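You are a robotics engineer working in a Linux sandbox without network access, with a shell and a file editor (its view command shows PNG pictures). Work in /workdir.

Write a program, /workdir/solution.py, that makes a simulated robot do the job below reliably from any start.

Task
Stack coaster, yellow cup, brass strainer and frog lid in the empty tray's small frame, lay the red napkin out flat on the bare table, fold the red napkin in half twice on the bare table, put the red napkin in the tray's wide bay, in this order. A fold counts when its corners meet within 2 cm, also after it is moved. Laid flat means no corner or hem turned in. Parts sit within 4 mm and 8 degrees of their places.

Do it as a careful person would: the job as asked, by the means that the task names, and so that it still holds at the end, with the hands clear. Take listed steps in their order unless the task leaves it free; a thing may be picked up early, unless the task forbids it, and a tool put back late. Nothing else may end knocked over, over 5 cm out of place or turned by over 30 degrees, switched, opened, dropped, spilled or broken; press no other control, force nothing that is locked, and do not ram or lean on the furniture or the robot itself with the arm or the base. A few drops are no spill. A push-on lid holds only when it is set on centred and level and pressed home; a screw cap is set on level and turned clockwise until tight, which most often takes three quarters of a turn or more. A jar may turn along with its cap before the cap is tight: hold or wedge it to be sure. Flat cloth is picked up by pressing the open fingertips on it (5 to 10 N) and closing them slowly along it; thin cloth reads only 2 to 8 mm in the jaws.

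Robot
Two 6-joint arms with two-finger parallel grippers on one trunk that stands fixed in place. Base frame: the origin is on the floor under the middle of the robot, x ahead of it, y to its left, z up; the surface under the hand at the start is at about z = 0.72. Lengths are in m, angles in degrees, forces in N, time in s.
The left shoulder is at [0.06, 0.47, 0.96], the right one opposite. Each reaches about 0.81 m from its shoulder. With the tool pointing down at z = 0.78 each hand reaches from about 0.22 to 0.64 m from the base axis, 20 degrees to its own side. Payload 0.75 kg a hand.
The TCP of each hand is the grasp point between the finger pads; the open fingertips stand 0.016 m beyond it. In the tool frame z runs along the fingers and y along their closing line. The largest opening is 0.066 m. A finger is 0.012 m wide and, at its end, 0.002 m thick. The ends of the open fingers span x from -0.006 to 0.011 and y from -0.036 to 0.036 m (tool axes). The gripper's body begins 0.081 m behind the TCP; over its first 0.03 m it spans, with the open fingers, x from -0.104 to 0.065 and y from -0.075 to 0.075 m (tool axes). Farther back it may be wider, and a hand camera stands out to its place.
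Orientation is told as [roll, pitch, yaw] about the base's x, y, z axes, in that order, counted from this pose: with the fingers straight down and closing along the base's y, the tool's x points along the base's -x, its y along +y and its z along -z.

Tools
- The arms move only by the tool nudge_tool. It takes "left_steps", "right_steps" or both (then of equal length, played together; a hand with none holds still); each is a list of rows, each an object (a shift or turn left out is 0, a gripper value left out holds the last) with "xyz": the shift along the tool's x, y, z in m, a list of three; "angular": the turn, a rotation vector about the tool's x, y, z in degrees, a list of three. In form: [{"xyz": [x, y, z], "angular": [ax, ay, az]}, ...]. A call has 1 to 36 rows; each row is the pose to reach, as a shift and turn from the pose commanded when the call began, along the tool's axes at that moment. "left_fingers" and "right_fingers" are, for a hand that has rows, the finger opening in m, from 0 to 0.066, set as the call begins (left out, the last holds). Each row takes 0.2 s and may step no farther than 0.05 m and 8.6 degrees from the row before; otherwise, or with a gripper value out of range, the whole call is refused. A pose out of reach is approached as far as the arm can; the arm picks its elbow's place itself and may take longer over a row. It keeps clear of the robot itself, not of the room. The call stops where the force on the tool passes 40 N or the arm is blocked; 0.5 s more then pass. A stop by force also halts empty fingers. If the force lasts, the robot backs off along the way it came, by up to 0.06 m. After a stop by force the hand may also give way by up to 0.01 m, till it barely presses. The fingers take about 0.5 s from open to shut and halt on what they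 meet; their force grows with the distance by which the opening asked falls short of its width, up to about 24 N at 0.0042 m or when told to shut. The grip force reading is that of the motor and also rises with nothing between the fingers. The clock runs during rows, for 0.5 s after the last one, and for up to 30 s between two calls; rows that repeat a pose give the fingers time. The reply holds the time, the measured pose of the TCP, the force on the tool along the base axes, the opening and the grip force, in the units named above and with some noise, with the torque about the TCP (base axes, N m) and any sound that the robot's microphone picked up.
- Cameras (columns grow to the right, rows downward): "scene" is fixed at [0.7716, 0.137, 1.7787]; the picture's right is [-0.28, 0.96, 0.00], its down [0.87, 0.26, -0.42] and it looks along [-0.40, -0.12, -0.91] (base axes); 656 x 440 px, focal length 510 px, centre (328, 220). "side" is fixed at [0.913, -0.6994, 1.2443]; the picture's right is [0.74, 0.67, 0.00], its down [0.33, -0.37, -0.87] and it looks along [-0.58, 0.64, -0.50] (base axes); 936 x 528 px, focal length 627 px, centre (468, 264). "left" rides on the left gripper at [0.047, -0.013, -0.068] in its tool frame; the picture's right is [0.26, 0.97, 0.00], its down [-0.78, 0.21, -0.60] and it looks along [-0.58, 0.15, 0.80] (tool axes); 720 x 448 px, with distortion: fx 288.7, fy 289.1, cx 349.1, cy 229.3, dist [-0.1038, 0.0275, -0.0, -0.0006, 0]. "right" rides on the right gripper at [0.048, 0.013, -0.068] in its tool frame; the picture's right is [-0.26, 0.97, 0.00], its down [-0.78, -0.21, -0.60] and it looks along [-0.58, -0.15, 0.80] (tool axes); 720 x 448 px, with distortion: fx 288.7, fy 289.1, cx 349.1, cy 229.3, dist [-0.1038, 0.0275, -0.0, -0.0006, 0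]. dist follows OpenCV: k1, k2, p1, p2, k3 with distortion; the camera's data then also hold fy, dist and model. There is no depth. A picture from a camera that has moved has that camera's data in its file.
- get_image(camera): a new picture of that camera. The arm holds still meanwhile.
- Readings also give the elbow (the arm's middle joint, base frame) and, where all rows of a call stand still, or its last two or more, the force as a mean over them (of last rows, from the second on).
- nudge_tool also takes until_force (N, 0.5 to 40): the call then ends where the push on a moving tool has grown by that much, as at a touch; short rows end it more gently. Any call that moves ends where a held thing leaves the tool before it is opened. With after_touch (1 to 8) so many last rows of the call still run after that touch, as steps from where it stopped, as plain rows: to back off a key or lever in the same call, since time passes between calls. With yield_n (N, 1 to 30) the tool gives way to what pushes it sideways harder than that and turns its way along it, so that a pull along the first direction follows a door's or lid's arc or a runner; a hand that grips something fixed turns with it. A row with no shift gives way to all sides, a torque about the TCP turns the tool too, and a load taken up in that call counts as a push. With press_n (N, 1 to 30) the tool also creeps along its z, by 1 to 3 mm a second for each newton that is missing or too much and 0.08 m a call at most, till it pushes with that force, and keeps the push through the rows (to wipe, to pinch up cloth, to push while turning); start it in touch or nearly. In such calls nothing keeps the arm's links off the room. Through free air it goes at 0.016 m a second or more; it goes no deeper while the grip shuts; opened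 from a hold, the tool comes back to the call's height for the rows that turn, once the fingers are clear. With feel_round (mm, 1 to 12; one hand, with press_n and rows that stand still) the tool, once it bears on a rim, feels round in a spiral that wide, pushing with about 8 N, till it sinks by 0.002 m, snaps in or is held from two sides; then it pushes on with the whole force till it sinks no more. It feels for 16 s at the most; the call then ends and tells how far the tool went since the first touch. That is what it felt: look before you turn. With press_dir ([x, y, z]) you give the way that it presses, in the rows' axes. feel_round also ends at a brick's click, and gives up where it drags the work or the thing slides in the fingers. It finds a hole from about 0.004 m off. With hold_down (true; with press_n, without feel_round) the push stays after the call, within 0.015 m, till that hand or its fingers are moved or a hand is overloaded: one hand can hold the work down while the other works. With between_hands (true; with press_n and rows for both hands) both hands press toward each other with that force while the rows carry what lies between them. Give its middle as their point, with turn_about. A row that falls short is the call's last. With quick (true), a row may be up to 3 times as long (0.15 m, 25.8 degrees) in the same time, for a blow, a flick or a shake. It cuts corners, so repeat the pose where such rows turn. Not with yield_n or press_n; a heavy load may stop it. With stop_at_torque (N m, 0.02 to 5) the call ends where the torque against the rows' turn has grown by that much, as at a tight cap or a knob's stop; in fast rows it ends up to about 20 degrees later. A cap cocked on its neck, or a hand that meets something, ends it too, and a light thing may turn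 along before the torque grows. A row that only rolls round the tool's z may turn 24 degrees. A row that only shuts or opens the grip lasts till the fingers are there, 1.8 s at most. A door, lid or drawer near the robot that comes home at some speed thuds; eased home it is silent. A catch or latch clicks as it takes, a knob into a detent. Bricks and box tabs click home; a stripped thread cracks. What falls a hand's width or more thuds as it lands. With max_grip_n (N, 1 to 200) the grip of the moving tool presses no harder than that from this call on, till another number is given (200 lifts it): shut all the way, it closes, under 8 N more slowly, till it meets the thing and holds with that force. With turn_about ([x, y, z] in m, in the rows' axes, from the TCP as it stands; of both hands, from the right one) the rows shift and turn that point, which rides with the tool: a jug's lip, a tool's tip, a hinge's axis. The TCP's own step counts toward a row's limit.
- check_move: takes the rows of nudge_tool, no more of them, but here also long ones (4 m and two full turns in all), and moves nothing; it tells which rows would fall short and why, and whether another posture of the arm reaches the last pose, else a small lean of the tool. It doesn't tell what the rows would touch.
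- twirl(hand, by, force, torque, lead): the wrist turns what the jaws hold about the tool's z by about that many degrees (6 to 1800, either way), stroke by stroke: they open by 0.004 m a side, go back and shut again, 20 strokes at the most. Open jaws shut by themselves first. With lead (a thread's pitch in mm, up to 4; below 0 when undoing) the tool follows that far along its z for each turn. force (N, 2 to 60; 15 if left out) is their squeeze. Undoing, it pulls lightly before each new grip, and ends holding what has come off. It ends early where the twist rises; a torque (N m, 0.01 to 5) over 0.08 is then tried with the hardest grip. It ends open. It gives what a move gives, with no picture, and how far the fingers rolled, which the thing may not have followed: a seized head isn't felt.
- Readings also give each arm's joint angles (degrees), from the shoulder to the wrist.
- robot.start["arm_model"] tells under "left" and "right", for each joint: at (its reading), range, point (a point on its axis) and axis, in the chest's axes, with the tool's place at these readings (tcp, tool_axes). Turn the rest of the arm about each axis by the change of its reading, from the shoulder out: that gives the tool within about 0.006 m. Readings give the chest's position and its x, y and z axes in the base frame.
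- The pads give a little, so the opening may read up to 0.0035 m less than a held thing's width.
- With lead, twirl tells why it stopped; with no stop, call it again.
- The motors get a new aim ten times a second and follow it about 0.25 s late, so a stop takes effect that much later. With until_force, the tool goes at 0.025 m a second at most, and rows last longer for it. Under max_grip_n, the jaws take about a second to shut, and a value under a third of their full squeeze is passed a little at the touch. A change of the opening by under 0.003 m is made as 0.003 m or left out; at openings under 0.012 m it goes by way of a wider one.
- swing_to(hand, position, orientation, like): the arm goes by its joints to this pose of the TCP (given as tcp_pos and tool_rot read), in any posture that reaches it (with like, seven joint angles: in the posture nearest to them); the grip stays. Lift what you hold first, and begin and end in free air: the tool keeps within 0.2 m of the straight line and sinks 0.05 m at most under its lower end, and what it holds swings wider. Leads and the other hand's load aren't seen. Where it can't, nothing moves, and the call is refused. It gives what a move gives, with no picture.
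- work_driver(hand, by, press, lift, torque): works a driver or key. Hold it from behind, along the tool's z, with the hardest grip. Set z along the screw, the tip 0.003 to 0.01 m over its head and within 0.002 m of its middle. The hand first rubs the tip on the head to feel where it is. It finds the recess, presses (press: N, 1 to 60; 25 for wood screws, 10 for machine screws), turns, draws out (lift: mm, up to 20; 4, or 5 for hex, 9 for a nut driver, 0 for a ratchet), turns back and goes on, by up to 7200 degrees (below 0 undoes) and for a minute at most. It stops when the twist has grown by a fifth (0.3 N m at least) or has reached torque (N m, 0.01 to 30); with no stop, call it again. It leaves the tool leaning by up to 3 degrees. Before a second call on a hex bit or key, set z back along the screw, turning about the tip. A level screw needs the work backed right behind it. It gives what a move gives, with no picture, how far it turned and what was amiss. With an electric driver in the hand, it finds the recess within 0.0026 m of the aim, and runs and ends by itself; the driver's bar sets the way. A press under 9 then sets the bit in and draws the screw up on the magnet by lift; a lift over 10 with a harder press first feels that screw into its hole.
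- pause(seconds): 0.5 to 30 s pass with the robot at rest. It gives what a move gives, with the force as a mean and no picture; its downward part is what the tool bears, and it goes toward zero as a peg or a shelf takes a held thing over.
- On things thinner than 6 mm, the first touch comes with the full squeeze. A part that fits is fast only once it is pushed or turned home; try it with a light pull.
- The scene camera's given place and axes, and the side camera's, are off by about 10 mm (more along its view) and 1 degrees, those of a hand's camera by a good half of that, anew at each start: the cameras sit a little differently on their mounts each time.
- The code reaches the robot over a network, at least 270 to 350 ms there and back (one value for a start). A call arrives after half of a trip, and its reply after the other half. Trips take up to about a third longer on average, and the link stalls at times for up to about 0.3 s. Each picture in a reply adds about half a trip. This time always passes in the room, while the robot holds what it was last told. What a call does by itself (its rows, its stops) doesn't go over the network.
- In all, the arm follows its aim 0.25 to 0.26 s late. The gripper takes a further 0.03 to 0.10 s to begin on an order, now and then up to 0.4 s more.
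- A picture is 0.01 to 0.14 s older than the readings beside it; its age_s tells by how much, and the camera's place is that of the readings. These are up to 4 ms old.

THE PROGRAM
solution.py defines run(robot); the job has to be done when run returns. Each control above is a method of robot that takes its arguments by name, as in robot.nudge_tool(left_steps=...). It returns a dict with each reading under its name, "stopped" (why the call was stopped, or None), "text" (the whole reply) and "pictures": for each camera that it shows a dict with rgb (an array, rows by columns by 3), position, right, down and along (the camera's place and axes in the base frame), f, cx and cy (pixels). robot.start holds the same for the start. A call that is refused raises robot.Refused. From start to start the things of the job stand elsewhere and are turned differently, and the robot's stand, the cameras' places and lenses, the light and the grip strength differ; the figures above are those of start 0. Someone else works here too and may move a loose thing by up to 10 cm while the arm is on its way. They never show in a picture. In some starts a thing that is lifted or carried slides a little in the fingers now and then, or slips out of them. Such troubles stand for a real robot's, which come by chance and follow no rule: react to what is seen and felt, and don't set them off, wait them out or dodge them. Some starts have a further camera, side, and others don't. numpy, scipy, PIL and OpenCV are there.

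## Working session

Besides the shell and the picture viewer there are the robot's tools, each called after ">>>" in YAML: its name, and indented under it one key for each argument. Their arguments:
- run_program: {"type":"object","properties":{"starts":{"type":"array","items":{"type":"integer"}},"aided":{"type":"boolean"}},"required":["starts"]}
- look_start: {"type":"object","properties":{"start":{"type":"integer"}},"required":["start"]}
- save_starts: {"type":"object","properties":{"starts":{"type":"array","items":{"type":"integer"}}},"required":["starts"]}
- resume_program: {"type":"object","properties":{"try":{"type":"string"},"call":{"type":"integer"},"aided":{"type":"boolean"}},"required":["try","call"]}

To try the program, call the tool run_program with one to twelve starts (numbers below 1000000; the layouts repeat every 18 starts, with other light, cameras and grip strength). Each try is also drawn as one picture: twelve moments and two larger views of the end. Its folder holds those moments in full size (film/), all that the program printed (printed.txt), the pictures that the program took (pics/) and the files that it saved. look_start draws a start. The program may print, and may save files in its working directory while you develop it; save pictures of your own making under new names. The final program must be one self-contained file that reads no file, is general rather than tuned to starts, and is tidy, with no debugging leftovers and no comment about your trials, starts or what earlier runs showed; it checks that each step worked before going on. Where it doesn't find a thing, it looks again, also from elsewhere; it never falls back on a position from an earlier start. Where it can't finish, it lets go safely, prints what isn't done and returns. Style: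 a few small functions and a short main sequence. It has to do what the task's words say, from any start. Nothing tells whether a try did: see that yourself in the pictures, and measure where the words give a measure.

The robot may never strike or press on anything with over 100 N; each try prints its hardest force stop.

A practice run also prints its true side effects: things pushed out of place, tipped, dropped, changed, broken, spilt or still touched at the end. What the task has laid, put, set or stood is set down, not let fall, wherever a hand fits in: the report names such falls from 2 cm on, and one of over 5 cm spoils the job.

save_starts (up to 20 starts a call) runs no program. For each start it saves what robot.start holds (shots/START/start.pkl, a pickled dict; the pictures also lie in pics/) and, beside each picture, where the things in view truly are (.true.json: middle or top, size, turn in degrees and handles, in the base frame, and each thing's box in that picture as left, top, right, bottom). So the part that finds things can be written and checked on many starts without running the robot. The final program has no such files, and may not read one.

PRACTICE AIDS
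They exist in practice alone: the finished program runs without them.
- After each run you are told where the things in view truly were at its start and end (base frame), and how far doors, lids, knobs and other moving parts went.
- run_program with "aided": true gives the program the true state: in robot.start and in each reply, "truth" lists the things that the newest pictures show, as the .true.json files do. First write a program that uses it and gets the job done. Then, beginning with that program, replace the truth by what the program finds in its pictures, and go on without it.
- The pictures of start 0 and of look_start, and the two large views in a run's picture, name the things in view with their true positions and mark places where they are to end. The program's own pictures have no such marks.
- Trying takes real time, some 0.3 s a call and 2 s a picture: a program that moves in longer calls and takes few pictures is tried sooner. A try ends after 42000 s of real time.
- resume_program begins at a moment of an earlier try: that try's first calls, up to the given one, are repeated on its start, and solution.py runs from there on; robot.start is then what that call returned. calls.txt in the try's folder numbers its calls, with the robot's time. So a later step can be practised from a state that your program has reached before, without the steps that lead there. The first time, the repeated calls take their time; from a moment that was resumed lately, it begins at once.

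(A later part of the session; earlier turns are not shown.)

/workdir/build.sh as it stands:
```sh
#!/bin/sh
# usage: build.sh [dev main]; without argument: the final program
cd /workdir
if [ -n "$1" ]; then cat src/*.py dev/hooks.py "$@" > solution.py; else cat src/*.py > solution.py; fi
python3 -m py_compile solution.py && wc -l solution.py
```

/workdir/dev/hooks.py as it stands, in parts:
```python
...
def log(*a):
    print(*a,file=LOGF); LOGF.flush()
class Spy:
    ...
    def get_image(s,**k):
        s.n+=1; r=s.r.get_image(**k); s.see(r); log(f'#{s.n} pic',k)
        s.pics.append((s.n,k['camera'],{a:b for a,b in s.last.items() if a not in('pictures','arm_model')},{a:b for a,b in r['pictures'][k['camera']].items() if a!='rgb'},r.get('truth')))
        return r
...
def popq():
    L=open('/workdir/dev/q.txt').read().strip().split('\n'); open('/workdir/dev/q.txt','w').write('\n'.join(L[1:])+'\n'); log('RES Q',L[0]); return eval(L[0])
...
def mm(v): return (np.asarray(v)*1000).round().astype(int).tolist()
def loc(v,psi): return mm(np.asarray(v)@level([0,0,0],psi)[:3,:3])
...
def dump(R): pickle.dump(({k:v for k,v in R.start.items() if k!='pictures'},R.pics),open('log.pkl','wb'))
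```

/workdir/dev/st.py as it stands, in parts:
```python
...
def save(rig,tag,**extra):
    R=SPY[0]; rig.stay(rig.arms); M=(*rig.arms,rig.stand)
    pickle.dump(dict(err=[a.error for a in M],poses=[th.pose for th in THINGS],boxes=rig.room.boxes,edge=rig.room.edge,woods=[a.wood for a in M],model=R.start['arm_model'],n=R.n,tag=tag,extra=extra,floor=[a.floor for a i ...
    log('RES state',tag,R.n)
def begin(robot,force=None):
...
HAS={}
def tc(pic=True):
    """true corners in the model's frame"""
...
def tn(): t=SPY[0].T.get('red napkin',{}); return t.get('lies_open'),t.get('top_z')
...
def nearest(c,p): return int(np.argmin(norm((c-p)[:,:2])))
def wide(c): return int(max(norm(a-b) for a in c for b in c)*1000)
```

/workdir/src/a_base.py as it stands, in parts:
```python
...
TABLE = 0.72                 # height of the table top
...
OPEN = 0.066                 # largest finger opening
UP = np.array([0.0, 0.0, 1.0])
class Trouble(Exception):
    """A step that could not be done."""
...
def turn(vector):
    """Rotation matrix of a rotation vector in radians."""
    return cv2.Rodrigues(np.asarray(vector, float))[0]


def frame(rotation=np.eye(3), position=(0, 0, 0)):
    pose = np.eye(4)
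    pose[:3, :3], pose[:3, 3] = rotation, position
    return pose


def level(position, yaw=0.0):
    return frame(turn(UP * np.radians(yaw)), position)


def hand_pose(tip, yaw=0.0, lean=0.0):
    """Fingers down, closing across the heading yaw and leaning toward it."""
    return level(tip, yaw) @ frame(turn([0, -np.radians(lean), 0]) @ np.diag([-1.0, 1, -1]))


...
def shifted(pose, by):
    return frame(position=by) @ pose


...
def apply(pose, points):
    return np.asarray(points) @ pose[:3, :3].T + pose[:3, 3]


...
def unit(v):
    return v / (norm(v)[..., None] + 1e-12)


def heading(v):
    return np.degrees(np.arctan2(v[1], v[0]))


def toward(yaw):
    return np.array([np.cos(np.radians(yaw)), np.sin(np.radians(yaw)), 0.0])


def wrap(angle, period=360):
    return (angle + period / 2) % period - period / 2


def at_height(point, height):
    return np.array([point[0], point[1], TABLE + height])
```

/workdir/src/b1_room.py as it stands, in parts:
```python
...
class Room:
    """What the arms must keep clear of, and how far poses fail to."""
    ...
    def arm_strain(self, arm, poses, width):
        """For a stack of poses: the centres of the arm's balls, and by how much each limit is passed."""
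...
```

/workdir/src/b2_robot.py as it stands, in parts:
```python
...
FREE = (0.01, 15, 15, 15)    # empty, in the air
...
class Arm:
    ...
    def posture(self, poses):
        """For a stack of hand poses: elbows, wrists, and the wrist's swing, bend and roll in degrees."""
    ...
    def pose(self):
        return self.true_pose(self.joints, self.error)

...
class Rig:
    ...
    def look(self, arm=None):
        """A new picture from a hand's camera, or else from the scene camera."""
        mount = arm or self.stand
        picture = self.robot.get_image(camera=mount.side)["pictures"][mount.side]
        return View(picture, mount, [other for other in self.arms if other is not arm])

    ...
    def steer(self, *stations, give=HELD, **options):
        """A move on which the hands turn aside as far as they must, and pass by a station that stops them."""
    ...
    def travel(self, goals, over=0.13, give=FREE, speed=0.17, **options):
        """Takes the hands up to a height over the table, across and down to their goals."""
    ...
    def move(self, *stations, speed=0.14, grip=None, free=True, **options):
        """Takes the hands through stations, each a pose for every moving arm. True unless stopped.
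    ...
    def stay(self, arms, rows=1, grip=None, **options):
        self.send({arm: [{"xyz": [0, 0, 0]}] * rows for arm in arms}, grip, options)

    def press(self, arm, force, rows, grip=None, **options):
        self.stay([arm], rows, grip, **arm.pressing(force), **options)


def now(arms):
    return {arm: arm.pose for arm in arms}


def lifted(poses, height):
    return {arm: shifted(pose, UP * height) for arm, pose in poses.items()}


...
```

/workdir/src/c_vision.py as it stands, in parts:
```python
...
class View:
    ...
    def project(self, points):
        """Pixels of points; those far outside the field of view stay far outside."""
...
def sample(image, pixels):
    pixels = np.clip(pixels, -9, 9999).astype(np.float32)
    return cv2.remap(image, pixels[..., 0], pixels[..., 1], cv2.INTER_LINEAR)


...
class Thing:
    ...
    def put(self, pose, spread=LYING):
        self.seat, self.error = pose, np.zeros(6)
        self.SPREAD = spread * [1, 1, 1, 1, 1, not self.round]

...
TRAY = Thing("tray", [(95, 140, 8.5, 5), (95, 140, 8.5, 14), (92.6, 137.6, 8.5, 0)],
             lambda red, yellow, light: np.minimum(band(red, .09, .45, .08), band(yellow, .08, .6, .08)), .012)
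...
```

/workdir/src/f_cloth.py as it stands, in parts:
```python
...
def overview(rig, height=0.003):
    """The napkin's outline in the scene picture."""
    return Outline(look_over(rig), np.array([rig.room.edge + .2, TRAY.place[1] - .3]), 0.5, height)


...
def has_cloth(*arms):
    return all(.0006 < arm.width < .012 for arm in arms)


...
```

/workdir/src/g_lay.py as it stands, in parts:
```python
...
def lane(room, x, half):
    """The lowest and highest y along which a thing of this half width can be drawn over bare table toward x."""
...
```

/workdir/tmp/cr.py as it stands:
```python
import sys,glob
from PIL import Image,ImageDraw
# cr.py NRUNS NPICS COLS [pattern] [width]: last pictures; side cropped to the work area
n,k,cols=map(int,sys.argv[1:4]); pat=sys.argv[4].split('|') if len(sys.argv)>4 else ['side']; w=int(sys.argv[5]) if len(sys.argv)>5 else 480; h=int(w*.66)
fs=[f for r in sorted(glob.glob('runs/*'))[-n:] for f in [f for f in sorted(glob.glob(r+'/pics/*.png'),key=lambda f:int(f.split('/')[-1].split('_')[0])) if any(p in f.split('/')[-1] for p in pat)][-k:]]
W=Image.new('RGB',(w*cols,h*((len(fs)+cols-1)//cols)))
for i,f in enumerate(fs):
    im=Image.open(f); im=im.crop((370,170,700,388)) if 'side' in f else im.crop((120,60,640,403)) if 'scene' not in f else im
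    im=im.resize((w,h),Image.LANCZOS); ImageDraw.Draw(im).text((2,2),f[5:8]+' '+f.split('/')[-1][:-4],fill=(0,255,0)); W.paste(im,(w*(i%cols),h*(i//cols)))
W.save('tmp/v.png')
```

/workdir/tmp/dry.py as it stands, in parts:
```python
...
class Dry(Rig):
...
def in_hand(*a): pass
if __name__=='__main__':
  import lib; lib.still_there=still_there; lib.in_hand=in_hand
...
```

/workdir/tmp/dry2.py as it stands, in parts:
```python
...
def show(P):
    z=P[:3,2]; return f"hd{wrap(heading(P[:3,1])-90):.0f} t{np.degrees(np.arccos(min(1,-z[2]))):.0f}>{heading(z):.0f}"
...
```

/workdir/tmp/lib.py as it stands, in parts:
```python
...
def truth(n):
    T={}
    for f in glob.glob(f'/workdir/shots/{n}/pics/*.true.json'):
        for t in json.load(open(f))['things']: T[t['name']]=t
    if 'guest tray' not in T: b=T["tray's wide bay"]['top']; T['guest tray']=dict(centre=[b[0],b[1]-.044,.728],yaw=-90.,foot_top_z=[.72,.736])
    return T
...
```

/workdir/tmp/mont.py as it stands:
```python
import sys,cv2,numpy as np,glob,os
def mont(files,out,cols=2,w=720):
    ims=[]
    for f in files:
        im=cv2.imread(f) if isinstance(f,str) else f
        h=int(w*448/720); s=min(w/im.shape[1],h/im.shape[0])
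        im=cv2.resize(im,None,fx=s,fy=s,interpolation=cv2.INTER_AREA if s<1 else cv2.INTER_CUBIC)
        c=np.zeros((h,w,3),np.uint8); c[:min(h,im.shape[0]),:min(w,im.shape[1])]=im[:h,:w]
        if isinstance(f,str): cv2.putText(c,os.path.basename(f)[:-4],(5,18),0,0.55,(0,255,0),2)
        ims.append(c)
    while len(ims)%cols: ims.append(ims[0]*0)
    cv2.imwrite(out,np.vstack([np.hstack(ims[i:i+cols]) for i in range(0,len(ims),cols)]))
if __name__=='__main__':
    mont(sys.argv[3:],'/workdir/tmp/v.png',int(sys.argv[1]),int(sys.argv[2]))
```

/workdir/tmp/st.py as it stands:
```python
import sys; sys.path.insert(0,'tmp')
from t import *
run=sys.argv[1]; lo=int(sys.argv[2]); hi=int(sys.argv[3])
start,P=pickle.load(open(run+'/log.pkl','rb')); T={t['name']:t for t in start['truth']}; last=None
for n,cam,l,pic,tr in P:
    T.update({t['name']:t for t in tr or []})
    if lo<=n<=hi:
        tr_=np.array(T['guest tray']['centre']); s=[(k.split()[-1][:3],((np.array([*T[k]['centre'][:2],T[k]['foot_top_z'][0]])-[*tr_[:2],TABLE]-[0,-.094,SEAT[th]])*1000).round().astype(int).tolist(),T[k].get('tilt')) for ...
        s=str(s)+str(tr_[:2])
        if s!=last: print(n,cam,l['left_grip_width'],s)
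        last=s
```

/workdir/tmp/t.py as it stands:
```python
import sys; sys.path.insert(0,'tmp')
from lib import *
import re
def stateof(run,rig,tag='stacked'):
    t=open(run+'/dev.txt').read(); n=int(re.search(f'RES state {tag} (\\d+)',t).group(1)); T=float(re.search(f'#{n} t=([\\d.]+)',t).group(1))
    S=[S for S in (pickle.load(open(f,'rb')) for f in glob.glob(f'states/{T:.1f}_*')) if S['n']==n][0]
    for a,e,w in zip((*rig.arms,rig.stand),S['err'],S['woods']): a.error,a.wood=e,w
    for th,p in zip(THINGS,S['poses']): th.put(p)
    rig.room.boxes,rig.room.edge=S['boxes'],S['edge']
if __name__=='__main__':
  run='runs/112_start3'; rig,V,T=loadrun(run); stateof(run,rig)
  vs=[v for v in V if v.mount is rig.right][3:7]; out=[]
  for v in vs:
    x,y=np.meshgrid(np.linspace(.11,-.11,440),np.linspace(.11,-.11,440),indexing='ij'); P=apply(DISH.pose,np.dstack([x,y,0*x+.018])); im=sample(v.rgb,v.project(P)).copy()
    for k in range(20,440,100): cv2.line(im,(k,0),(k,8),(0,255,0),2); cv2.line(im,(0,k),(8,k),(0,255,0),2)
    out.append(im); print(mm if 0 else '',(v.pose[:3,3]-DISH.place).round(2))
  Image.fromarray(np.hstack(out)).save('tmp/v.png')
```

```bash
cd /workdir && cat tmp/lib.py | head -40; python3 - <<'E'
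import sys; sys.path.insert(0,'tmp')
from lib import *
for n in range(18):
    T=truth(n); t=T['guest tray']['centre']; d=T['bamboo dish']
    hw=.086*(abs(np.cos(np.radians(d['yaw'])))+abs(np.sin(np.radians(d['yaw']))))-.021*(abs(np.cos(np.radians(d['yaw'])))+abs(np.sin(np.radians(d['yaw'])))-1)
    print(n,'tray',np.round(t[:2],3),'dish',np.round(d['centre'][:2],3),round(wrap(d['yaw'],90)),'edge',round(t[0]-.13,3),'lane',round(d['centre'][1]+hw,3),round(t[1]-.14,3),round(t[1]-.14-d['centre'][1]-hw,3))
print([ (k,v['centre']) for k,v in truth(0).items()])
E
```

```text
import sys; sys.path.insert(0,"/workdir/tmp")
import pickle,sys,json,glob,time
for f in sorted(glob.glob('/workdir/src/*.py')): exec(compile(open(f).read(),f,'exec'))
np.set_printoptions(precision=3,suppress=True,linewidth=200)
def truth(n):
    T={}
    for f in glob.glob(f'/workdir/shots/{n}/pics/*.true.json'):
        for t in json.load(open(f))['things']: T[t['name']]=t
    if 'guest tray' not in T: b=T["tray's wide bay"]['top']; T['guest tray']=dict(centre=[b[0],b[1]-.044,.728],yaw=-90.,foot_top_z=[.72,.736])
    return T
def startof(n): return pickle.load(open(f'/workdir/shots/{n}/start.pkl','rb'))
def furnish_true(room,T):
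    t=np.array(T['guest tray']['centre']); d=T['bamboo dish']
    room.put('tray',t,[.095,.14,.008]); room.put('stack',[t[0],t[1]-.0915,.775],[.026,.026,.055])
    room.put('dish',d['centre'],[.086,.086,.011],d['yaw']); room.put('crate',[t[0]+.115+.2,t[1]+.04+.2,.875],[.2,.2,.155])
NAMES={'guest tray':TRAY,'bamboo dish':DISH,'wooden coaster':COASTER,'yellow guest cup':CUP,'brass strainer':STRAINER,'frog lid':LID}
def tpose(t):
    return level([*t['centre'][:2],t['foot_top_z'][0] if 'foot_top_z' in t else TABLE],t['yaw']+90)
def draw(view,things,im=None,s=1):
    im=cv2.resize(view.rgb[...,::-1].copy(),None,fx=s,fy=s,interpolation=cv2.INTER_CUBIC) if im is None else im
    for th in things:
        p=view.project(apply(th.pose,th.hull))
        if np.abs(p).max()<3000: cv2.polylines(im,[cv2.convexHull(((p+.5)*s*16-8).astype(np.int32))],True,(0,255,0),1,cv2.LINE_AA,4)
    return im
from mont import mont
from PIL import Image
class Fake:
    def __init__(s,start): s.start=start
def loadrun(run):
    start,P=pickle.load(open(run+'/log.pkl','rb')); rig=Rig(Fake(start)); V=[]; T={t['name']:t for t in start.get('truth',[])}
    F=sorted([f for f in glob.glob(run+'/pics/*.png') if '/000_' not in f],key=lambda f:int(f.split('/')[-1].split('_')[0]))[-len(P):]
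    for (n,cam,last,pic,tr),f in zip(P,F):
        for a in rig.arms: a.note(last)
        T.update({t['name']:t for t in tr or []})
        m=rig.stand if cam=='scene' else getattr(rig,cam,None)
        if m is None: continue
        v=View({**pic,'rgb':np.array(Image.open(f).convert('RGB'))},m,[a for a in rig.arms if a is not m]); v.n=n; v.f=f; v.T=dict(T); V.append(v)
    return rig,V,T
def loadcal(run,state):
    """views with the calibration of a saved state; each view keeps both hands' poses"""
0 tray [0.385 0.32 ] dish [ 0.401 -0.297] 4 edge 0.255 lane -0.207 0.18 0.387
1 tray [0.385 0.32 ] dish [ 0.41  -0.265] 13 edge 0.255 lane -0.166 0.18 0.346
2 tray [0.485 0.37 ] dish [ 0.53  -0.273] 7 edge 0.355 lane -0.18 0.23 0.41
3 tray [0.435 0.37 ] dish [ 0.471 -0.211] 8 edge 0.305 lane -0.117 0.23 0.347
4 tray [0.385 0.32 ] dish [ 0.427 -0.33 ] -11 edge 0.255 lane -0.233 0.18 0.413
5 tray [0.385 0.42 ] dish [ 0.419 -0.262] -7 edge 0.255 lane -0.169 0.28 0.449
6 tray [0.335 0.32 ] dish [ 0.421 -0.285] 10 edge 0.205 lane -0.189 0.18 0.369
7 tray [0.385 0.32 ] dish [ 0.5   -0.269] -37 edge 0.255 lane -0.157 0.18 0.337
8 tray [0.385 0.32 ] dish [ 0.464 -0.354] -2 edge 0.255 lane -0.266 0.18 0.446
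9 tray [0.385 0.22 ] dish [ 0.458 -0.387] -8 edge 0.255 lane -0.293 0.08 0.373
10 tray [0.385 0.22 ] dish [ 0.441 -0.404] -18 edge 0.255 lane -0.301 0.08 0.381
11 tray [0.385 0.42 ] dish [ 0.475 -0.173] -20 edge 0.255 lane -0.069 0.28 0.349
12 tray [0.485 0.42 ] dish [ 0.609 -0.19 ] 22 edge 0.355 lane -0.084 0.28 0.364
13 tray [0.385 0.42 ] dish [ 0.496 -0.188] 3 edge 0.255 lane -0.099 0.28 0.379
14 tray [0.385 0.42 ] dish [ 0.387 -0.203] -4 edge 0.255 lane -0.113 0.28 0.393
15 tray [0.435 0.37 ] dish [ 0.486 -0.223] -9 edge 0.305 lane -0.128 0.23 0.358
16 tray [0.335 0.27 ] dish [ 0.447 -0.345] 0 edge 0.205 lane -0.259 0.13 0.389
17 tray [0.335 0.37 ] dish [ 0.325 -0.312] -12 edge 0.205 lane -0.214 0.23 0.444Traceback (most recent call last):
  File "<stdin>", line 7, in <module>
KeyError: 'centre'
```

View /workdir/start0/pics/000_side.png

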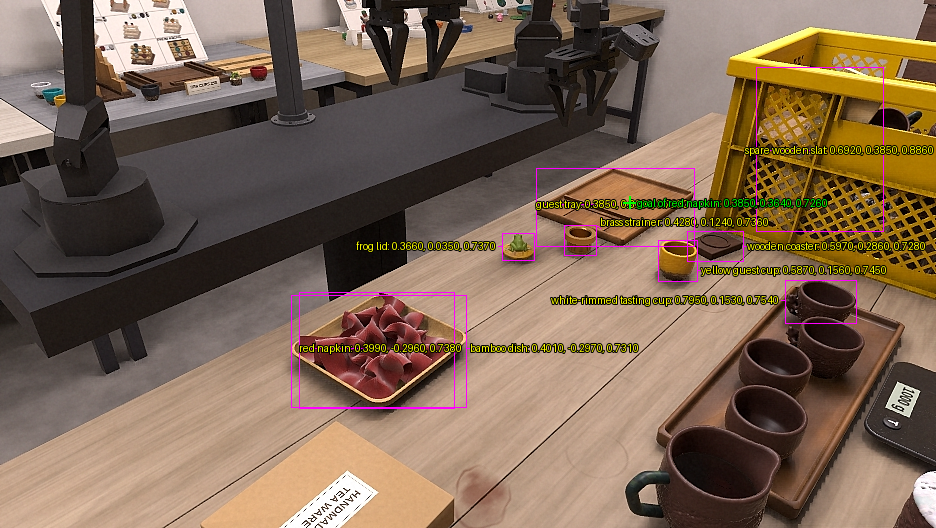

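```bash
cd /workdir
cat > tmp/k1.py <<'E'
import sys; sys.path.insert(0,'tmp')
from dry import *
def tilted(tip,yaw,to,tilt): return frame(turn(-toward(to+90)*np.radians(tilt))@hand_pose(tip,yaw)[:3,:3],tip)
def rolled(low,h,inc,w,cam):
    t=90-inc; v=toward(h)*np.cos(np.radians(t))+UP*np.sin(np.radians(t))
    return tilted(np.array(low)+v*(w/2+.002),h+90*cam,h,t)
def names(r):
    nb=len(Room.RADII); return ['span','near','bend','roll','wedge']+['table']*(nb-6)+[f'{b}{j}' for b in r.room.boxes for j in range(nb)]
def rig(n):
    r=Dry(n); r.room.put('stack',TRAY.place+[0,-.094,.06],[.028,.028,.06]); return r
if __name__=='__main__':
  for n in range(18):
    r=rig(n); N=names(r); x0=max(r.room.edge+.02,float(sys.argv[1])); lo,hi=lane(r.room,x0,.14); best=None
    for yc in np.arange(lo,hi+.001,.01):
        res=[]
        for arm,s in zip(r.arms,(1,-1)):
            opts=[(a,inc,cam) for a in range(-45,46,5) for inc in (40,) for cam in (1,-1)]
            P=[np.array([rolled(at_height([x0+.27-.018,yc+s*.135],0)+toward(-90*s-a*s)*d,-90*s-a*s,inc,OPEN,cam) for a,inc,cam in opts]) for d in (-.012,.02)]
            ov=np.maximum(*[r.room.arm_strain(arm,p,OPEN)[1] for p in P]); ov[:,5:5+len(Room.RADII)-6]=-1; ov[:,3]=-1
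            c=np.maximum(ov.max(1),-.003)+np.array([abs(o[0]-10) for o in opts])/2e4; k=c.argmin()
            res.append((c[k],opts[k],round(ov[k].max()*1000),N[ov[k].argmax()],arm.posture(P[0][k:k+1])[2].round()[0]))
        m=max(x[0] for x in res)
        if best is None or m<best[0]: best=(m,round(yc,3),[x[1:] for x in res])
    print(n,round(x0,3),np.round([lo,hi],3),*best[1:])
E
python3 tmp/k1.py .29
```

```text
0 0.29 [-0.057  0.033] -0.027 [((10, 40, 1), -7, 'span', array([-58.,  62.,  19.])), ((10, 40, 1), -28, 'span', array([  58.,   63., -206.]))]
1 0.29 [-0.015  0.03 ] -0.015 [((10, 40, 1), -8, 'crate26', array([-58.,  62.,  20.])), ((10, 40, 1), -24, 'span', array([  59.,   63., -204.]))]
2 0.377 [-0.033  0.082] 0.037 [((-20, 40, 1), -7, 'span', array([-66.,  42.,  10.])), ((-35, 40, 1), 2, 'span', array([  67.,   23., -174.]))]
3 0.327 [0.034 0.084] 0.034 [((5, 40, 1), -6, 'span', array([-58.,  63.,  19.])), ((-5, 40, 1), 0, 'span', array([  62.,   50., -191.]))]
4 0.29 [-0.085  0.03 ] -0.035 [((10, 40, 1), -4, 'span', array([-58.,  61.,  18.])), ((10, 40, 1), -11, 'dish10', array([  58.,   63., -206.]))]
5 0.29 [-0.017  0.133] -0.017 [((10, 40, 1), -11, 'span', array([-58.,  62.,  20.])), ((10, 40, 1), -13, 'dish3', array([  59.,   63., -204.]))]
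6 0.29 [-0.04  0.03] -0.04 [((5, 40, 1), -11, 'span', array([-61.,  56.,  17.])), ((10, 40, 1), -24, 'dish10', array([  58.,   64., -207.]))]
7 0.29 [-0.004  0.031] 0.026 [((-20, 40, 1), -9, 'crate25', array([-86.,  35.,  32.])), ((10, 40, 1), 1, 'dish5', array([  58.,   62., -199.]))]
8 0.29 [-0.119  0.031] -0.029 [((10, 40, 1), -6, 'span', array([-58.,  62.,  19.])), ((10, 40, 1), -7, 'dish10', array([  58.,   63., -206.]))]
9 0.29 [-0.142 -0.067] -0.092 [((-5, 40, 1), -4, 'crate25', array([-65.,  44.,  10.])), ((25, 40, 1), -7, 'dish5', array([ 49.,  81., 148.]))]
10 0.29 [-0.149 -0.069] -0.099 [((-10, 40, 1), -8, 'span', array([-68.,  38.,   8.])), ((10, 40, 1), -7, 'dish10', array([ 57.,  66., 148.]))]
11 0.29 [0.082 0.132] 0.132 [((-20, 40, 1), -4, 'crate25', array([-82.,  43.,  40.])), ((-20, 40, 1), -2, 'dish5', array([  69.,   27., -180.]))]
12 0.377 [0.06 0.13] 0.07 [((-15, 40, 1), -8, 'span', array([-64.,  50.,  14.])), ((-40, 40, 1), 15, 'span', array([  56.,   17., -157.]))]
13 0.29 [0.047 0.132] 0.127 [((-20, 40, 1), -8, 'crate25', array([-83.,  43.,  40.])), ((-20, 40, 1), -2, 'dish5', array([  70.,   27., -181.]))]
14 0.29 [0.037 0.132] 0.037 [((10, 40, 1), -31, 'span', array([-58.,  64.,  27.])), ((5, 40, 1), -13, 'span', array([  61.,   56., -198.]))]
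15 0.327 [0.022 0.082] 0.082 [((-20, 40, 1), -8, 'tray5', array([-77.,  41.,  28.])), ((-25, 40, 1), -4, 'dish5', array([  71.,   27., -182.]))]
16 0.29 [-0.11 -0.02] -0.08 [((-5, 40, 1), -10, 'span', array([-66.,  44.,  12.])), ((15, 40, 1), -4, 'dish5', array([ 54.,  70., 149.]))]
17 0.29 [-0.067  0.083] -0.027 [((10, 40, 1), -7, 'span', array([-58.,  62.,  19.])), ((10, 40, 1), -28, 'span', array([  58.,   63., -206.]))]
```

```bash
cd /workdir && cat > tmp/k2.py <<'E'
import sys; sys.path.insert(0,'tmp')
from k1 import *
def pointing(tip,h,inc,roll):
    """roll 0: motor side on top (camera below)"""
    return hand_pose(tip,h,90-inc)@frame(turn(UP*np.radians(roll)))
r=rig(0); arm=r.left
for r0,r1 in ((-90,90),(90,270)):
  for h1,i1 in ((-90,55),(-70,60),(-45,70),(0,70),(-90,80)):
    print(r0,r1,h1,i1)
    out=[]
    for s in np.linspace(0,1,7):
        p=at_height([.42+.125*np.cos(np.pi*s),.115],.02+.11*np.sin(np.pi*s))
        P=pointing(p,-100+(h1+100)*s,40+(i1-40)*s,r0+(r1-r0)*s); out.append(arm.posture(P[None])[2][0].round().astype(int).tolist())
    print('  ',out)
P=pointing([.5,0,.8],-90,40,-90); print(P[:3,:3]); print(pointing([.5,0,.8],-90,40,0)[:3,:3])
E
python3 tmp/k2.py
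```

```text
-90 90 -90 55
   [[-58, 62, 21], [-56, 60, 47], [-55, 55, 75], [-57, 47, 105], [-62, 38, 137], [-75, 29, 177], [-93, 24, 223]]
-90 90 -70 60
   [[-58, 62, 21], [-57, 56, 45], [-56, 48, 71], [-56, 38, 95], [-60, 26, 122], [-74, 15, 157], [-110, 9, 216]]
-90 90 -45 70
   [[-58, 62, 21], [-56, 52, 43], [-53, 40, 61], [-45, 29, 72], [-27, 19, 71], [1, 14, 58], [20, 14, 57]]
-90 90 0 70
   [[-58, 62, 21], [-60, 44, 41], [-55, 27, 50], [-16, 15, 21], [31, 21, -18], [39, 30, -19], [35, 33, -4]]
-90 90 -90 80
   [[-58, 62, 21], [-51, 59, 42], [-43, 54, 64], [-36, 48, 84], [-28, 41, 101], [-20, 35, 118], [-11, 31, 136]]
90 270 -90 55
   [[-58, 62, 201], [-56, 60, -133], [-55, 55, -105], [-57, 47, -75], [-62, 38, -43], [-75, 29, -3], [-93, 24, 43]]
90 270 -70 60
   [[-58, 62, 201], [-57, 56, -135], [-56, 48, -109], [-56, 38, -85], [-60, 26, -58], [-74, 15, -23], [-110, 9, 36]]
90 270 -45 70
   [[-58, 62, 201], [-56, 52, 223], [-53, 40, -119], [-45, 29, -108], [-27, 19, -109], [1, 14, -122], [20, 14, -123]]
90 270 0 70
   [[-58, 62, 201], [-60, 44, 221], [-55, 27, 230], [-16, 15, -159], [31, 21, -198], [39, 30, -199], [35, 33, -184]]
90 270 -90 80
   [[-58, 62, 201], [-51, 59, -138], [-43, 54, -116], [-36, 48, -96], [-28, 41, -79], [-20, 35, -62], [-11, 31, -44]]
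[[-1.     0.     0.   ]
 [-0.     0.643 -0.766]
 [-0.    -0.766 -0.643]]
[[-0.     1.     0.   ]
 [ 0.643  0.    -0.766]
 [-0.766  0.    -0.643]]
```

```bash
cd /workdir && for r in 168 169 170 171 172; do echo == $r; grep -h RES runs/${r}_*/dev.txt | cut -c1-220; done; cat r.sh res.sh v4.sh; ls runs/169_start77/pics | tail -12
```

```text
== 168
RES Q dict(h=-125,tilt=61)
RES corners [[-11, -6, 4], [0, 0, 12]]
RES cams [(np.float64(-0.01085296761854146), 1, array([[-54.,  85.,  48.]])), (np.float64(0.004116105726909795), -1, array([[ -54.,   85., -132.]]))]
RES hover [6, 10, 9] hd-34 t61>-125
RES touch [6, 10, 9] hd-34 t61>-125 0.3
RES half [-9, -2, 4] [10.2, -1.4, -7.0] [[0, 0, 0], [0, 0, 0]]
RES slid [-15, -14, 4] [11.7, -1.7, -7.3] [[-5, -10, -2], [-1, -2, 10]]
RES shut 0.0016 [[1, 44, 1], [-6, 0, -11]]
RES up 0.0016 [[-3, 73, 23], [-5, 1, -11]]
== 169
RES Q dict(h=-142,tilt=61,press=3,dz=-.001,lat=.006,depth=.028)
RES corners [[-15, -1, 4], [-4, 5, 12]]
RES cams [(np.float64(-0.004296605837315837), 1, array([[-46., 102.,  45.]])), (np.float64(-0.004296605837315837), -1, array([[ -46.,  102., -135.]]))]
RES hover [11, 6, 4] hd-232 t61>-142
RES touch [11, 6, 3] hd-232 t61>-142 0.0
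RES half [1, 3, 1] [15.0, 1.0, -0.1] [[0, 0, 0], [0, 0, 0]]
RES slid [-9, -6, 1] [12.6, 0.9, -0.2] [[0, 0, 0], [0, 0, 0]]
RES shut 0.002 [[-6, -1, -19], [-1, 2, -36]]
RES up 0.002 [[-5, -1, -18], [-1, 2, -36]]
== 170
RES Q dict(h=-142,tilt=50,press=3,dz=0,lat=.003,depth=.022)
RES corners [[-13, -4, 4], [-2, 2, 12]]
RES cams [(np.float64(-0.0272695878751662), 1, array([[-39.,  90.,  47.]])), (np.float64(-0.024719976103650385), -1, array([[ -39.,   90., -133.]]))]
RES hover [9, 8, 2] hd-52 t50>-141
RES touch [9, 8, 1] hd-52 t50>-141 -0.5
RES half [1, 7, 1] [13.2, -0.3, 0.2] [[0, 0, 0], [0, 0, 0]]
RES slid [-8, 3, 1] [12.3, 3.4, 2.6] [[0, 0, 0], [0, 0, 1]]
RES shut 0.002 [[2, 0, -12], [-5, -2, -31]]
RES up 0.002 [[1, 1, -11], [-5, 0, -32]]
== 171
RES Q dict(h=-142,tilt=55,press=3,dz=0,lat=.03,depth=.045,back=-.005)
RES corners [[-29, 18, 4], [-18, 24, 12]]
RES cams [(np.float64(-0.005187578687820493), 1, array([[-44.,  96.,  43.]])), (np.float64(-0.005187578687820493), -1, array([[ -44.,   96., -137.]]))]
RES hover [0, -4, 4] hd-232 t54>-142
RES touch [-1, -4, 2] hd-232 t55>-141 0.4
RES half [-11, -6, 2] [14.4, 1.2, 1.7] [[0, 0, 0], [0, 0, 0]]
RES slid [-25, -21, 2] [3.7, -0.5, -0.5] [[0, 0, 4], [-5, -2, 11]]
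RES shut 0.002 [[-13, -27, -24], [-29, -6, -48]]
RES up 0.002 [[-15, -27, -24], [-30, -9, -48]]
== 172
RES Q dict(h=-142,tilt=61,press=3,dz=0,lat=-.035,depth=.055,back=-.02)
RES corners [[11, -34, 4], [22, -28, 12]]
RES cams [(np.float64(0.0063375205718389505), 1, array([[-45.,  93.,  54.]])), (np.float64(0.011179788051576784), -1, array([[ -45.,   93., -126.]]))]
RES hover [-15, -11, 8] hd-51 t61>-141
RES touch [-15, -11, 8] hd-51 t61>-141 0.0
RES half [-33, -18, 7] [6.1, 1.1, -3.0] [[0, 1, 0], [0, 1, 0]]
RES slid [-45, -29, 6] [11.2, -1.4, -4.1] [[-1, 9, 0], [-1, 9, 0]]
RES shut 0.0 [[-29, 74, -35], [-31, 76, -50]]
RES up 0.0 [[-33, 103, -15], [-35, 105, -30]]
#!/bin/sh
cd /workdir; for r in $(ls -d runs/* | tail -$1); do echo $r; grep -E "^RES|Error|Trouble|blocked|out of reach" $r/dev.txt $r/printed.txt -h | cut -c1-240; done; python3 tmp/cr.py "$@"
#!/bin/sh
# res.sh N [pattern of pics] [n pics per run] [cols] [width]: results of the last N runs
cd /workdir; f=""
for r in $(ls -d runs/* | tail -$1); do echo $r; grep -E "^RES|Error|Trouble" $r/dev.txt $r/printed.txt -h | cut -c1-220; f="$f $(ls $r/pics/*.png | grep -E "${2:-side|left|right}" | tail -${3:-3})"; done
python3 tmp/mont.py ${4:-3} ${5:-480} $f
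#!/bin/sh
# v4.sh NRUNS [grep pattern] [size]: RES lines; all top views of each run in one row
cd /workdir; date; R=$(ls runs | tail -$1); for r in $R; do echo $r; grep -E "^RES ${2:-[^ ]}" runs/$r/dev.txt | grep -v -E "RES (state|Q)" | cut -c5-220; done
python3 - ${3:-240} $R <<'P'
import sys,glob
from PIL import Image,ImageDraw
s=int(sys.argv[1]); R=sys.argv[2:]; T=[sorted(glob.glob(f'runs/{r}/top*.png'))[-4:] for r in R]; n=max(1,max(map(len,T))); per=2 if len(R)>4 else 1
W=Image.new('RGB',(s*n*per,s*((len(R)+per-1)//per)))
for i,(r,t) in enumerate(zip(R,T)):
    x,y=i%per*n*s,i//per*s
    for j,f in enumerate(t): W.paste(Image.open(f).resize((s,s)),(x+s*j,y))
    ImageDraw.Draw(W).text((x+3,y+3),r,fill=(0,255,255))
W.save('tmp/v.png')
P
276_left.json
276_left.png
278_left.json
278_left.png
279_side.json
279_side.png
282_left.json
282_left.png
283_side.json
283_side.png
285_side.json
285_side.png
```

```bash
cd /workdir && cat > dev/pt.py <<'E'
def pointing(tip,h,slope,roll): return hand_pose(tip,h,90-slope)@frame(turn(UP*np.radians(roll)))
def shovel(low,h,slope,roll,w=OPEN):
    return pointing(np.array(low)+(toward(h)*np.sin(np.radians(slope))+UP*np.cos(np.radians(slope)))*(w/2+.002),h,slope,roll)
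def lowtip(a): return min([apply(a.pose,[0,s*(a.width/2+.002),0]) for s in (1,-1)],key=lambda q:q[2])
def inhand(a,p): return mm((p-a.tip)@a.pose[:3,:3])
def jj(a): return np.degrees(a.joints[3:]).round().astype(int).tolist()
def scoop(R,rig,a,edge,h,slope,roll,Q,idx):
    """edge: point on the hem where the finger goes in"""
    F=lambda d,z,w=OPEN:{a:shovel(edge+toward(h)*d+UP*z,h,slope,roll,w)}; back=Q.get('back',.008); c0=tc(False)
    rel=lambda:loc(lowtip(a)-edge,h)
    rig.move(F(-back,.03),speed=.06); rig.move(F(-back,.012),speed=.04); rig.move(F(-back,.002),speed=.02,free=False)
    r0=rel(); rig.press(a,Q.get('press',3),3); r1=rel(); z=lowtip(a)[2]-TABLE+Q.get('dz',0)
    rig.move(F(Q.get('d1',.018),z),speed=Q.get('speed',.02),free=False); r2=rel(); R.get_image(camera=a.side); m2=mm((tc(False)-c0)[idx])
    rig.move(F(Q.get('d2',.014),z+.008),speed=.02,free=False); r3=rel()
    rig.stay([a],grip=0,max_grip_n=200); c=tc(); log('RES scoop',a.side[0],'hover',r0,'touch',r1,'slid',r2,m2,'up',r3,'w',a.width,'tip',loc(a.tip-edge,h),'moved',mm((c-c0)[idx]),'in',[inhand(a,p) for p in c[idx]],jj(a))
E
cat > dev/x31.py <<'E'
def run(robot):
    Q=popq(); R,rig,tag,X=begin(robot); HAS.update(rig=rig,o1=X.get('o1'))
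    try:
        c=c0=tc(); o=HAS['o1']; near={rig.left:o[0],rig.right:o[2]}; far={rig.left:o[1],rig.right:o[3]}; S={rig.left:1,rig.right:-1}
        log('RES corners',mm(c[o]-[0,0,TABLE]))
        e=Q.get('e',.014); slope=Q.get('slope',40); G={}; H={}
        for a,s in S.items():
            u=unit((c[near[a]]-c[far[a]])*[1,1,0]); G[a]=at_height(c[far[a]]+u*e,0); H[a]=wrap(heading(u)+s*(90-Q.get('a',5)))
        rig.travel({a:shovel(G[a]-toward(H[a])*.008+UP*.05,H[a],slope,-90*S[a]) for a in S},over=.14,grip=OPEN)
        for a in S: scoop(R,rig,a,G[a],H[a],slope,-90*S[a],Q,[far[a]])
        if not has_cloth(*rig.arms): raise Trouble('no cloth')
        d=Q.get('d',.022); way=[]; p0={a:a.tip for a in S}; p1={a:at_height(c[near[a]],Q.get('z',.008))+unit((c[far[a]]-c[near[a]])*[1,1,0])*(e+Q.get('short',0))+unit((c[o[0]]-c[o[2]])*[1,1,0])*-S[a]*d for a in S}
        for k,(s,z) in enumerate(Q.get('path',[(.12,.05),(.3,.09),(.5,.115),(.68,.108),(.83,.085),(.94,.052),(.99,.025),(1,0)])):
            t=min(1,(k+1)/7)
            way.append({a:pointing(at_height(p0[a]+(p1[a]-p0[a])*s,max(z,p1[a][2]-TABLE)),H[a]+(-S[a]*Q.get('h1',85)-H[a])*t,slope+(Q.get('s1',75)-slope)*t,(-90+180*t)*S[a]) for a in S})
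        rig.steer(*way[:3],speed=.07); c=tc(); log('RES mid',[jj(a) for a in S],mm((c-c0)[[o[0],o[2]]]),[inhand(a,c[far[a]]) for a in S])
        rig.steer(*way[3:-1],speed=.07); c=tc(); log('RES low',[jj(a) for a in S],mm((c-c0)[[o[0],o[2]]]),[show(a.pose) for a in S])
        rig.steer(way[-1],speed=.03); c=tc(); log('RES down',[mm(a.tip-p1[a]) for a in S],[mm(c[far[a]]-c[near[a]]) for a in S],[inhand(a,c[far[a]]) for a in S]); R.get_image(camera='left')
        rig.stay(rig.arms,grip=Q.get('open',.02)); c=tc(); log('RES open',[mm(c[far[a]]-c[near[a]]) for a in S])
        rig.steer({a:shifted(a.pose,UP*.04+[0,S[a]*Q.get('out',.015),0]) for a in S},speed=.04); rig.steer(lifted(now(rig.arms),.05),give=FREE)
        ol=overview(rig); c=tc(); log('RES F1',[mm(c[far[a]]-c[near[a]]) for a in S],'B',mm((c-c0)[[o[0],o[2]]]),tn()); top(rig.look(),ol.middle); save(rig,'t1',o1=o)
    except Trouble as e: log('RES Trouble',e); tc()
    except Exception: log('RES Error',traceback.format_exc()[-600:])
    dump(R)
E
sed -i 's/^def wide/def wide/' dev/st.py; cat >> dev/st.py <<'E'
TOPS=[]
def top(view,mid,h=.003,r=.16):
    x,y=np.meshgrid(np.arange(r,-r,-r/150),np.arange(r,-r,-r/150),indexing='ij'); pts=np.dstack([x+mid[0],y+mid[1],0*x+TABLE+h])
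    im=sample(view.rgb,view.project(pts)).copy(); TOPS.append(im); cv2.imwrite(f'top{len(TOPS):02d}.png',im[...,::-1])
E
echo "dict()" > dev/q.txt; ./build.sh dev/st.py dev/pt.py dev/x31.py; grep -n "state laid" runs/167_start7[137]/dev.txt runs/160_start{54,55,57,58,59,60,61,62,63}/dev.txt
```

```text
1914 solution.py
runs/167_start71/dev.txt:388:RES state laid 189
runs/167_start73/dev.txt:714:RES state laid 330
runs/167_start77/dev.txt:394:RES state laid 193
runs/160_start54/dev.txt:354:RES state laid 178
runs/160_start55/dev.txt:359:RES state laid 182
runs/160_start57/dev.txt:523:RES state laid 265
runs/160_start58/dev.txt:453:RES state laid 227
runs/160_start59/dev.txt:404:RES state laid 201
runs/160_start60/dev.txt:437:RES state laid 215
runs/160_start61/dev.txt:511:RES state laid 258
runs/160_start62/dev.txt:442:RES state laid 223
runs/160_start63/dev.txt:582:RES state laid 289
```

>>> resume_program:
  try: "runs/167_start77"
  call: 193
  aided: true

```text
start 77: the program ran to its end; ended at 385 s after 21 calls; force stops 0; side effects: guest napkin is still touched; picture: runs/173_start77/film.png
truly, at the start (base frame, m): wooden coaster middle [0.535, 0.364, 0.728], turned 6.0 degrees; yellow guest cup middle [0.655, 0.22, 0.745], turned 102.0 degrees; brass strainer middle [0.438, 0.171, 0.736], turned 28.0 degrees; frog lid middle [0.332, 0.219, 0.737], turned -62.0 degrees; red napkin middle [0.416, -0.261, 0.738], its own corners [[0.35, -0.178, 0.749], [0.328, -0.314, 0.748], [0.483, -0.345, 0.725], [0.498, -0.195, 0.73]], 31% lying open; bare table top [0.493, 0.14, 0.72], turned -90.0 degrees; tray's wide bay top [0.385, 0.464, 0.726], turned -90.0 degrees; guest tray middle [0.385, 0.42, 0.728], turned -90.0 degrees; bamboo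 dish middle [0.419, -0.262, 0.731], turned -97.0 degrees; spare wooden slat middle [0.692, 0.485, 0.886], turned -90.0 degrees; white tea cup middle [0.702, 0.558, 0.872], turned 145.0 degrees; purple-banded tea cup middle [0.665, 0.635, 0.876], turned 171.0 degrees; white-rimmed tasting cup middle [0.795, 0.253, 0.754], turned -160.0 degrees
truly, at the end (base frame, m): wooden coaster middle [0.385, 0.326, 0.734], turned 90.0 degrees; yellow guest cup middle [0.386, 0.325, 0.765], turned 50.0 degrees; brass strainer middle [0.385, 0.324, 0.784], turned 41.0 degrees; frog lid middle [0.385, 0.323, 0.811], turned -25.0 degrees; red napkin middle [0.404, 0.026, 0.724], its own corners [[0.532, 0.171, 0.726], [0.268, 0.157, 0.724], [0.28, -0.115, 0.726], [0.495, -0.063, 0.753]], 90% lying open; bare table top [0.493, 0.14, 0.72], turned -90.0 degrees; bamboo dish middle [0.419, -0.262, 0.731], turned -97.0 degrees; moss-glazed tasting cup middle [0.799, 0.069, 0.754], turned 150.0 degrees; white-rimmed tasting cup middle [0.795, 0.253, 0.754], turned -160.0 degrees; guest tray middle [0.385, 0.42, 0.728], turned -90.0 degrees; wooden tea tray middle [0.815, 0.115, 0.73], turned -91.0 degrees; black tasting cup middle [0.824, -0.03, 0.756], turned 125.0 degrees; tea serving jug middle [0.813, -0.169, 0.764], turned -130.0 degrees; pitted tasting cup middle [0.827, 0.157, 0.756], turned 175.0 degrees; gift box middle [0.62, -0.43, 0.768], turned -85.0 degrees; box lid middle [0.62, -0.43, 0.806], turned -85.0 degrees
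truly, parts that move: tea scale tare button slides from 0 (shut) to 2 (open) mm: -0 at the start, -0 to -0 on the way, -0 at the end
```

```bash
cd /workdir; grep RES runs/173_start77/dev.txt | cut -c1-260; python3 tmp/mont.py 3 520 $(ls runs/173_start77/pics/*.png | tail -5)
```

```text
RES Q dict()
RES corners [[267, 160, 4], [534, 182, 5], [281, -110, 6], [544, -91, 3]]
RES scoop l hover [-8, 1, 2] touch [-8, 2, 1] slid [1, 11, 2] [[2, -6, 1]] up [8, 2, 2] w 0.0 tip [36, -3, 29] moved [[-2, -6, 1]] in [[-15, 38, -9]] [70, 52, -28]
RES scoop r hover [-8, 0, 2] touch [-8, -2, 0] slid [3, -10, 0] [[-1, 3, 8]] up [5, -3, 0] w 0.0 tip [40, 6, 26] moved [[-49, 34, 30]] in [[23, 6, -4]] [58, 56, -16]
RES Trouble no cloth
```

View /workdir/tmp/v.png

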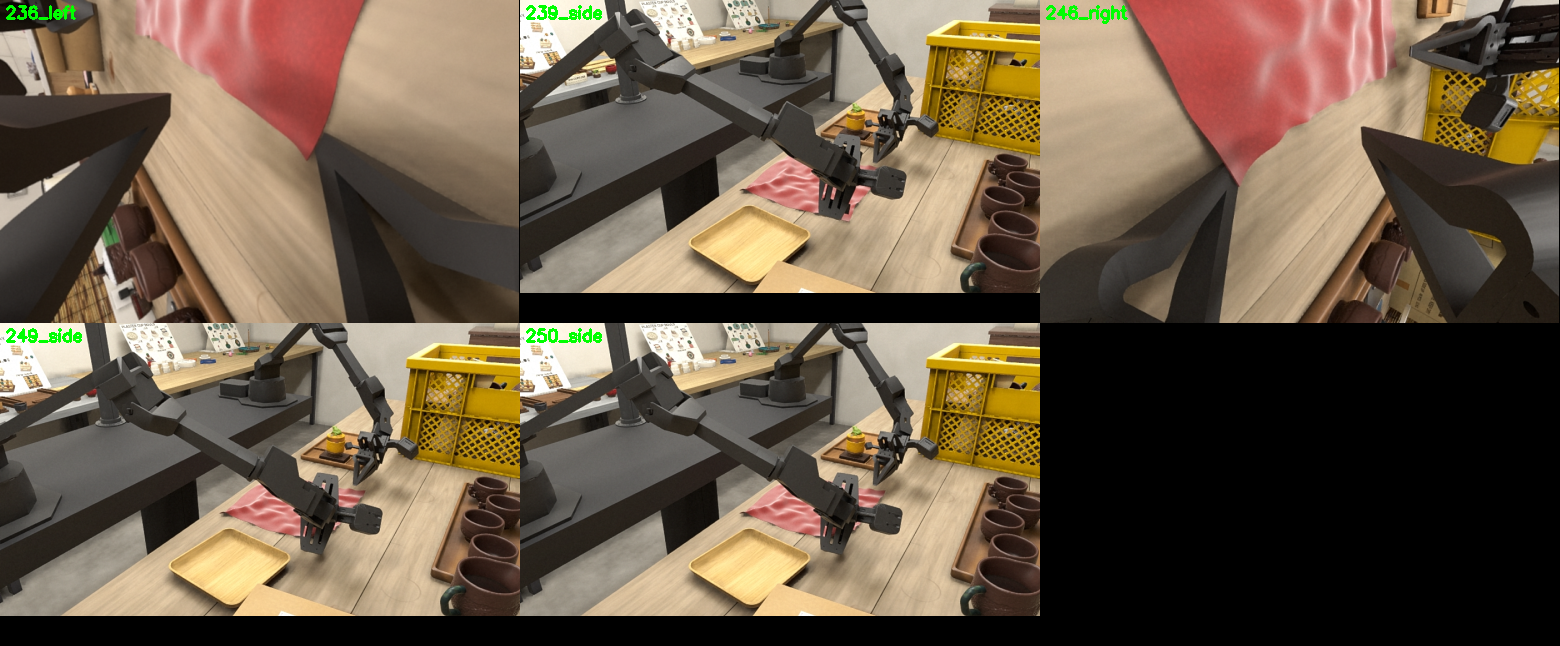

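```bash
cd /workdir && python3 - <<'E'
s=open('dev/pt.py').read()
s=s[:s.index('def scoop')]+'''def scoop(R,rig,a,edge,h,slope,roll,Q,idx):
    """edge: point on the hem where the finger goes in"""
    F=lambda d,z,w=OPEN:{a:shovel(edge+toward(h)*d+UP*z,h,slope,roll,w)}; back=Q.get('back',.012); c0=tc(False); z=Q.get('zc',-.002)
    rel=lambda:((lowtip(a)-edge)@level([0,0,0],h)[:3,:3]*1000).round(1).tolist(); L=[]
    rig.move(F(-back,.03),speed=.06); rig.move(F(-back,.012),speed=.04); rig.move(F(-back,z),speed=.02,free=False); L.append(rel())
    for d in Q.get('ds',(.008,.024)):
        rig.move(F(d,z),speed=Q.get('speed',.03),free=False); R.get_image(camera=a.side); L.append((rel(),mm((tc(False)-c0)[idx])))
    rig.stay([a],grip=0,max_grip_n=200); c=tc(); log('RES scoop',a.side[0],*L); log('RES   w',a.width,'tip',loc(a.tip-edge,h),'moved',mm((c-c0)[idx]),'in',[inhand(a,p) for p in c[idx]],jj(a))
'''
open('dev/pt.py','w').write(s)
E
printf "dict(slope=30)\ndict(slope=40)\n" > dev/q.txt; ./build.sh dev/st.py dev/pt.py dev/x31.py
```

```text
1913 solution.py
```

>>> resume_program:
  try: "runs/167_start77"
  call: 193
  aided: true

```text
start 77: the program ran to its end; ended at 383 s after 21 calls; force stops 0; side effects: none; picture: runs/174_start77/film.png
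truly, at the start (base frame, m): wooden coaster middle [0.535, 0.364, 0.728], turned 6.0 degrees; yellow guest cup middle [0.655, 0.22, 0.745], turned 102.0 degrees; brass strainer middle [0.438, 0.171, 0.736], turned 28.0 degrees; frog lid middle [0.332, 0.219, 0.737], turned -62.0 degrees; red napkin middle [0.416, -0.261, 0.738], its own corners [[0.35, -0.178, 0.749], [0.328, -0.314, 0.748], [0.483, -0.345, 0.725], [0.498, -0.195, 0.73]], 31% lying open; bare table top [0.493, 0.14, 0.72], turned -90.0 degrees; tray's wide bay top [0.385, 0.464, 0.726], turned -90.0 degrees; guest tray middle [0.385, 0.42, 0.728], turned -90.0 degrees; bamboo dish middle [0.419, -0.262, 0.731], turned -97.0 degrees; spare wooden slat middle [0.692, 0.485, 0.886], turned -90.0 degrees; white tea cup middle [0.702, 0.558, 0.872], turned 145.0 degrees; purple-banded tea cup middle [0.665, 0.635, 0.876], turned 171.0 degrees; white-rimmed tasting cup middle [0.795, 0.253, 0.754], turned -160.0 degrees
truly, at the end (base frame, m): wooden coaster middle [0.385, 0.326, 0.734], turned 90.0 degrees; yellow guest cup middle [0.386, 0.325, 0.765], turned 50.0 degrees; brass strainer middle [0.385, 0.324, 0.784], turned 41.0 degrees; frog lid middle [0.385, 0.323, 0.811], turned -25.0 degrees; red napkin middle [0.405, 0.027, 0.724], its own corners [[0.535, 0.163, 0.732], [0.268, 0.157, 0.724], [0.281, -0.116, 0.725], [0.545, -0.085, 0.727]], 91% lying open; bare table top [0.493, 0.14, 0.72], turned -90.0 degrees; tray's wide bay top [0.385, 0.464, 0.726], turned -90.0 degrees; bamboo dish middle [0.419, -0.262, 0.731], turned -97.0 degrees; moss-glazed tasting cup middle [0.799, 0.069, 0.754], turned 150.0 degrees; wooden tea tray middle [0.815, 0.115, 0.73], turned -91.0 degrees; white-rimmed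 tasting cup middle [0.795, 0.253, 0.754], turned -160.0 degrees; black tasting cup middle [0.824, -0.03, 0.756], turned 125.0 degrees; guest tray middle [0.385, 0.42, 0.728], turned -90.0 degrees; tea serving jug middle [0.813, -0.169, 0.764], turned -130.0 degrees; pitted tasting cup middle [0.827, 0.157, 0.756], turned 175.0 degrees; gift box middle [0.62, -0.43, 0.768], turned -85.0 degrees
```

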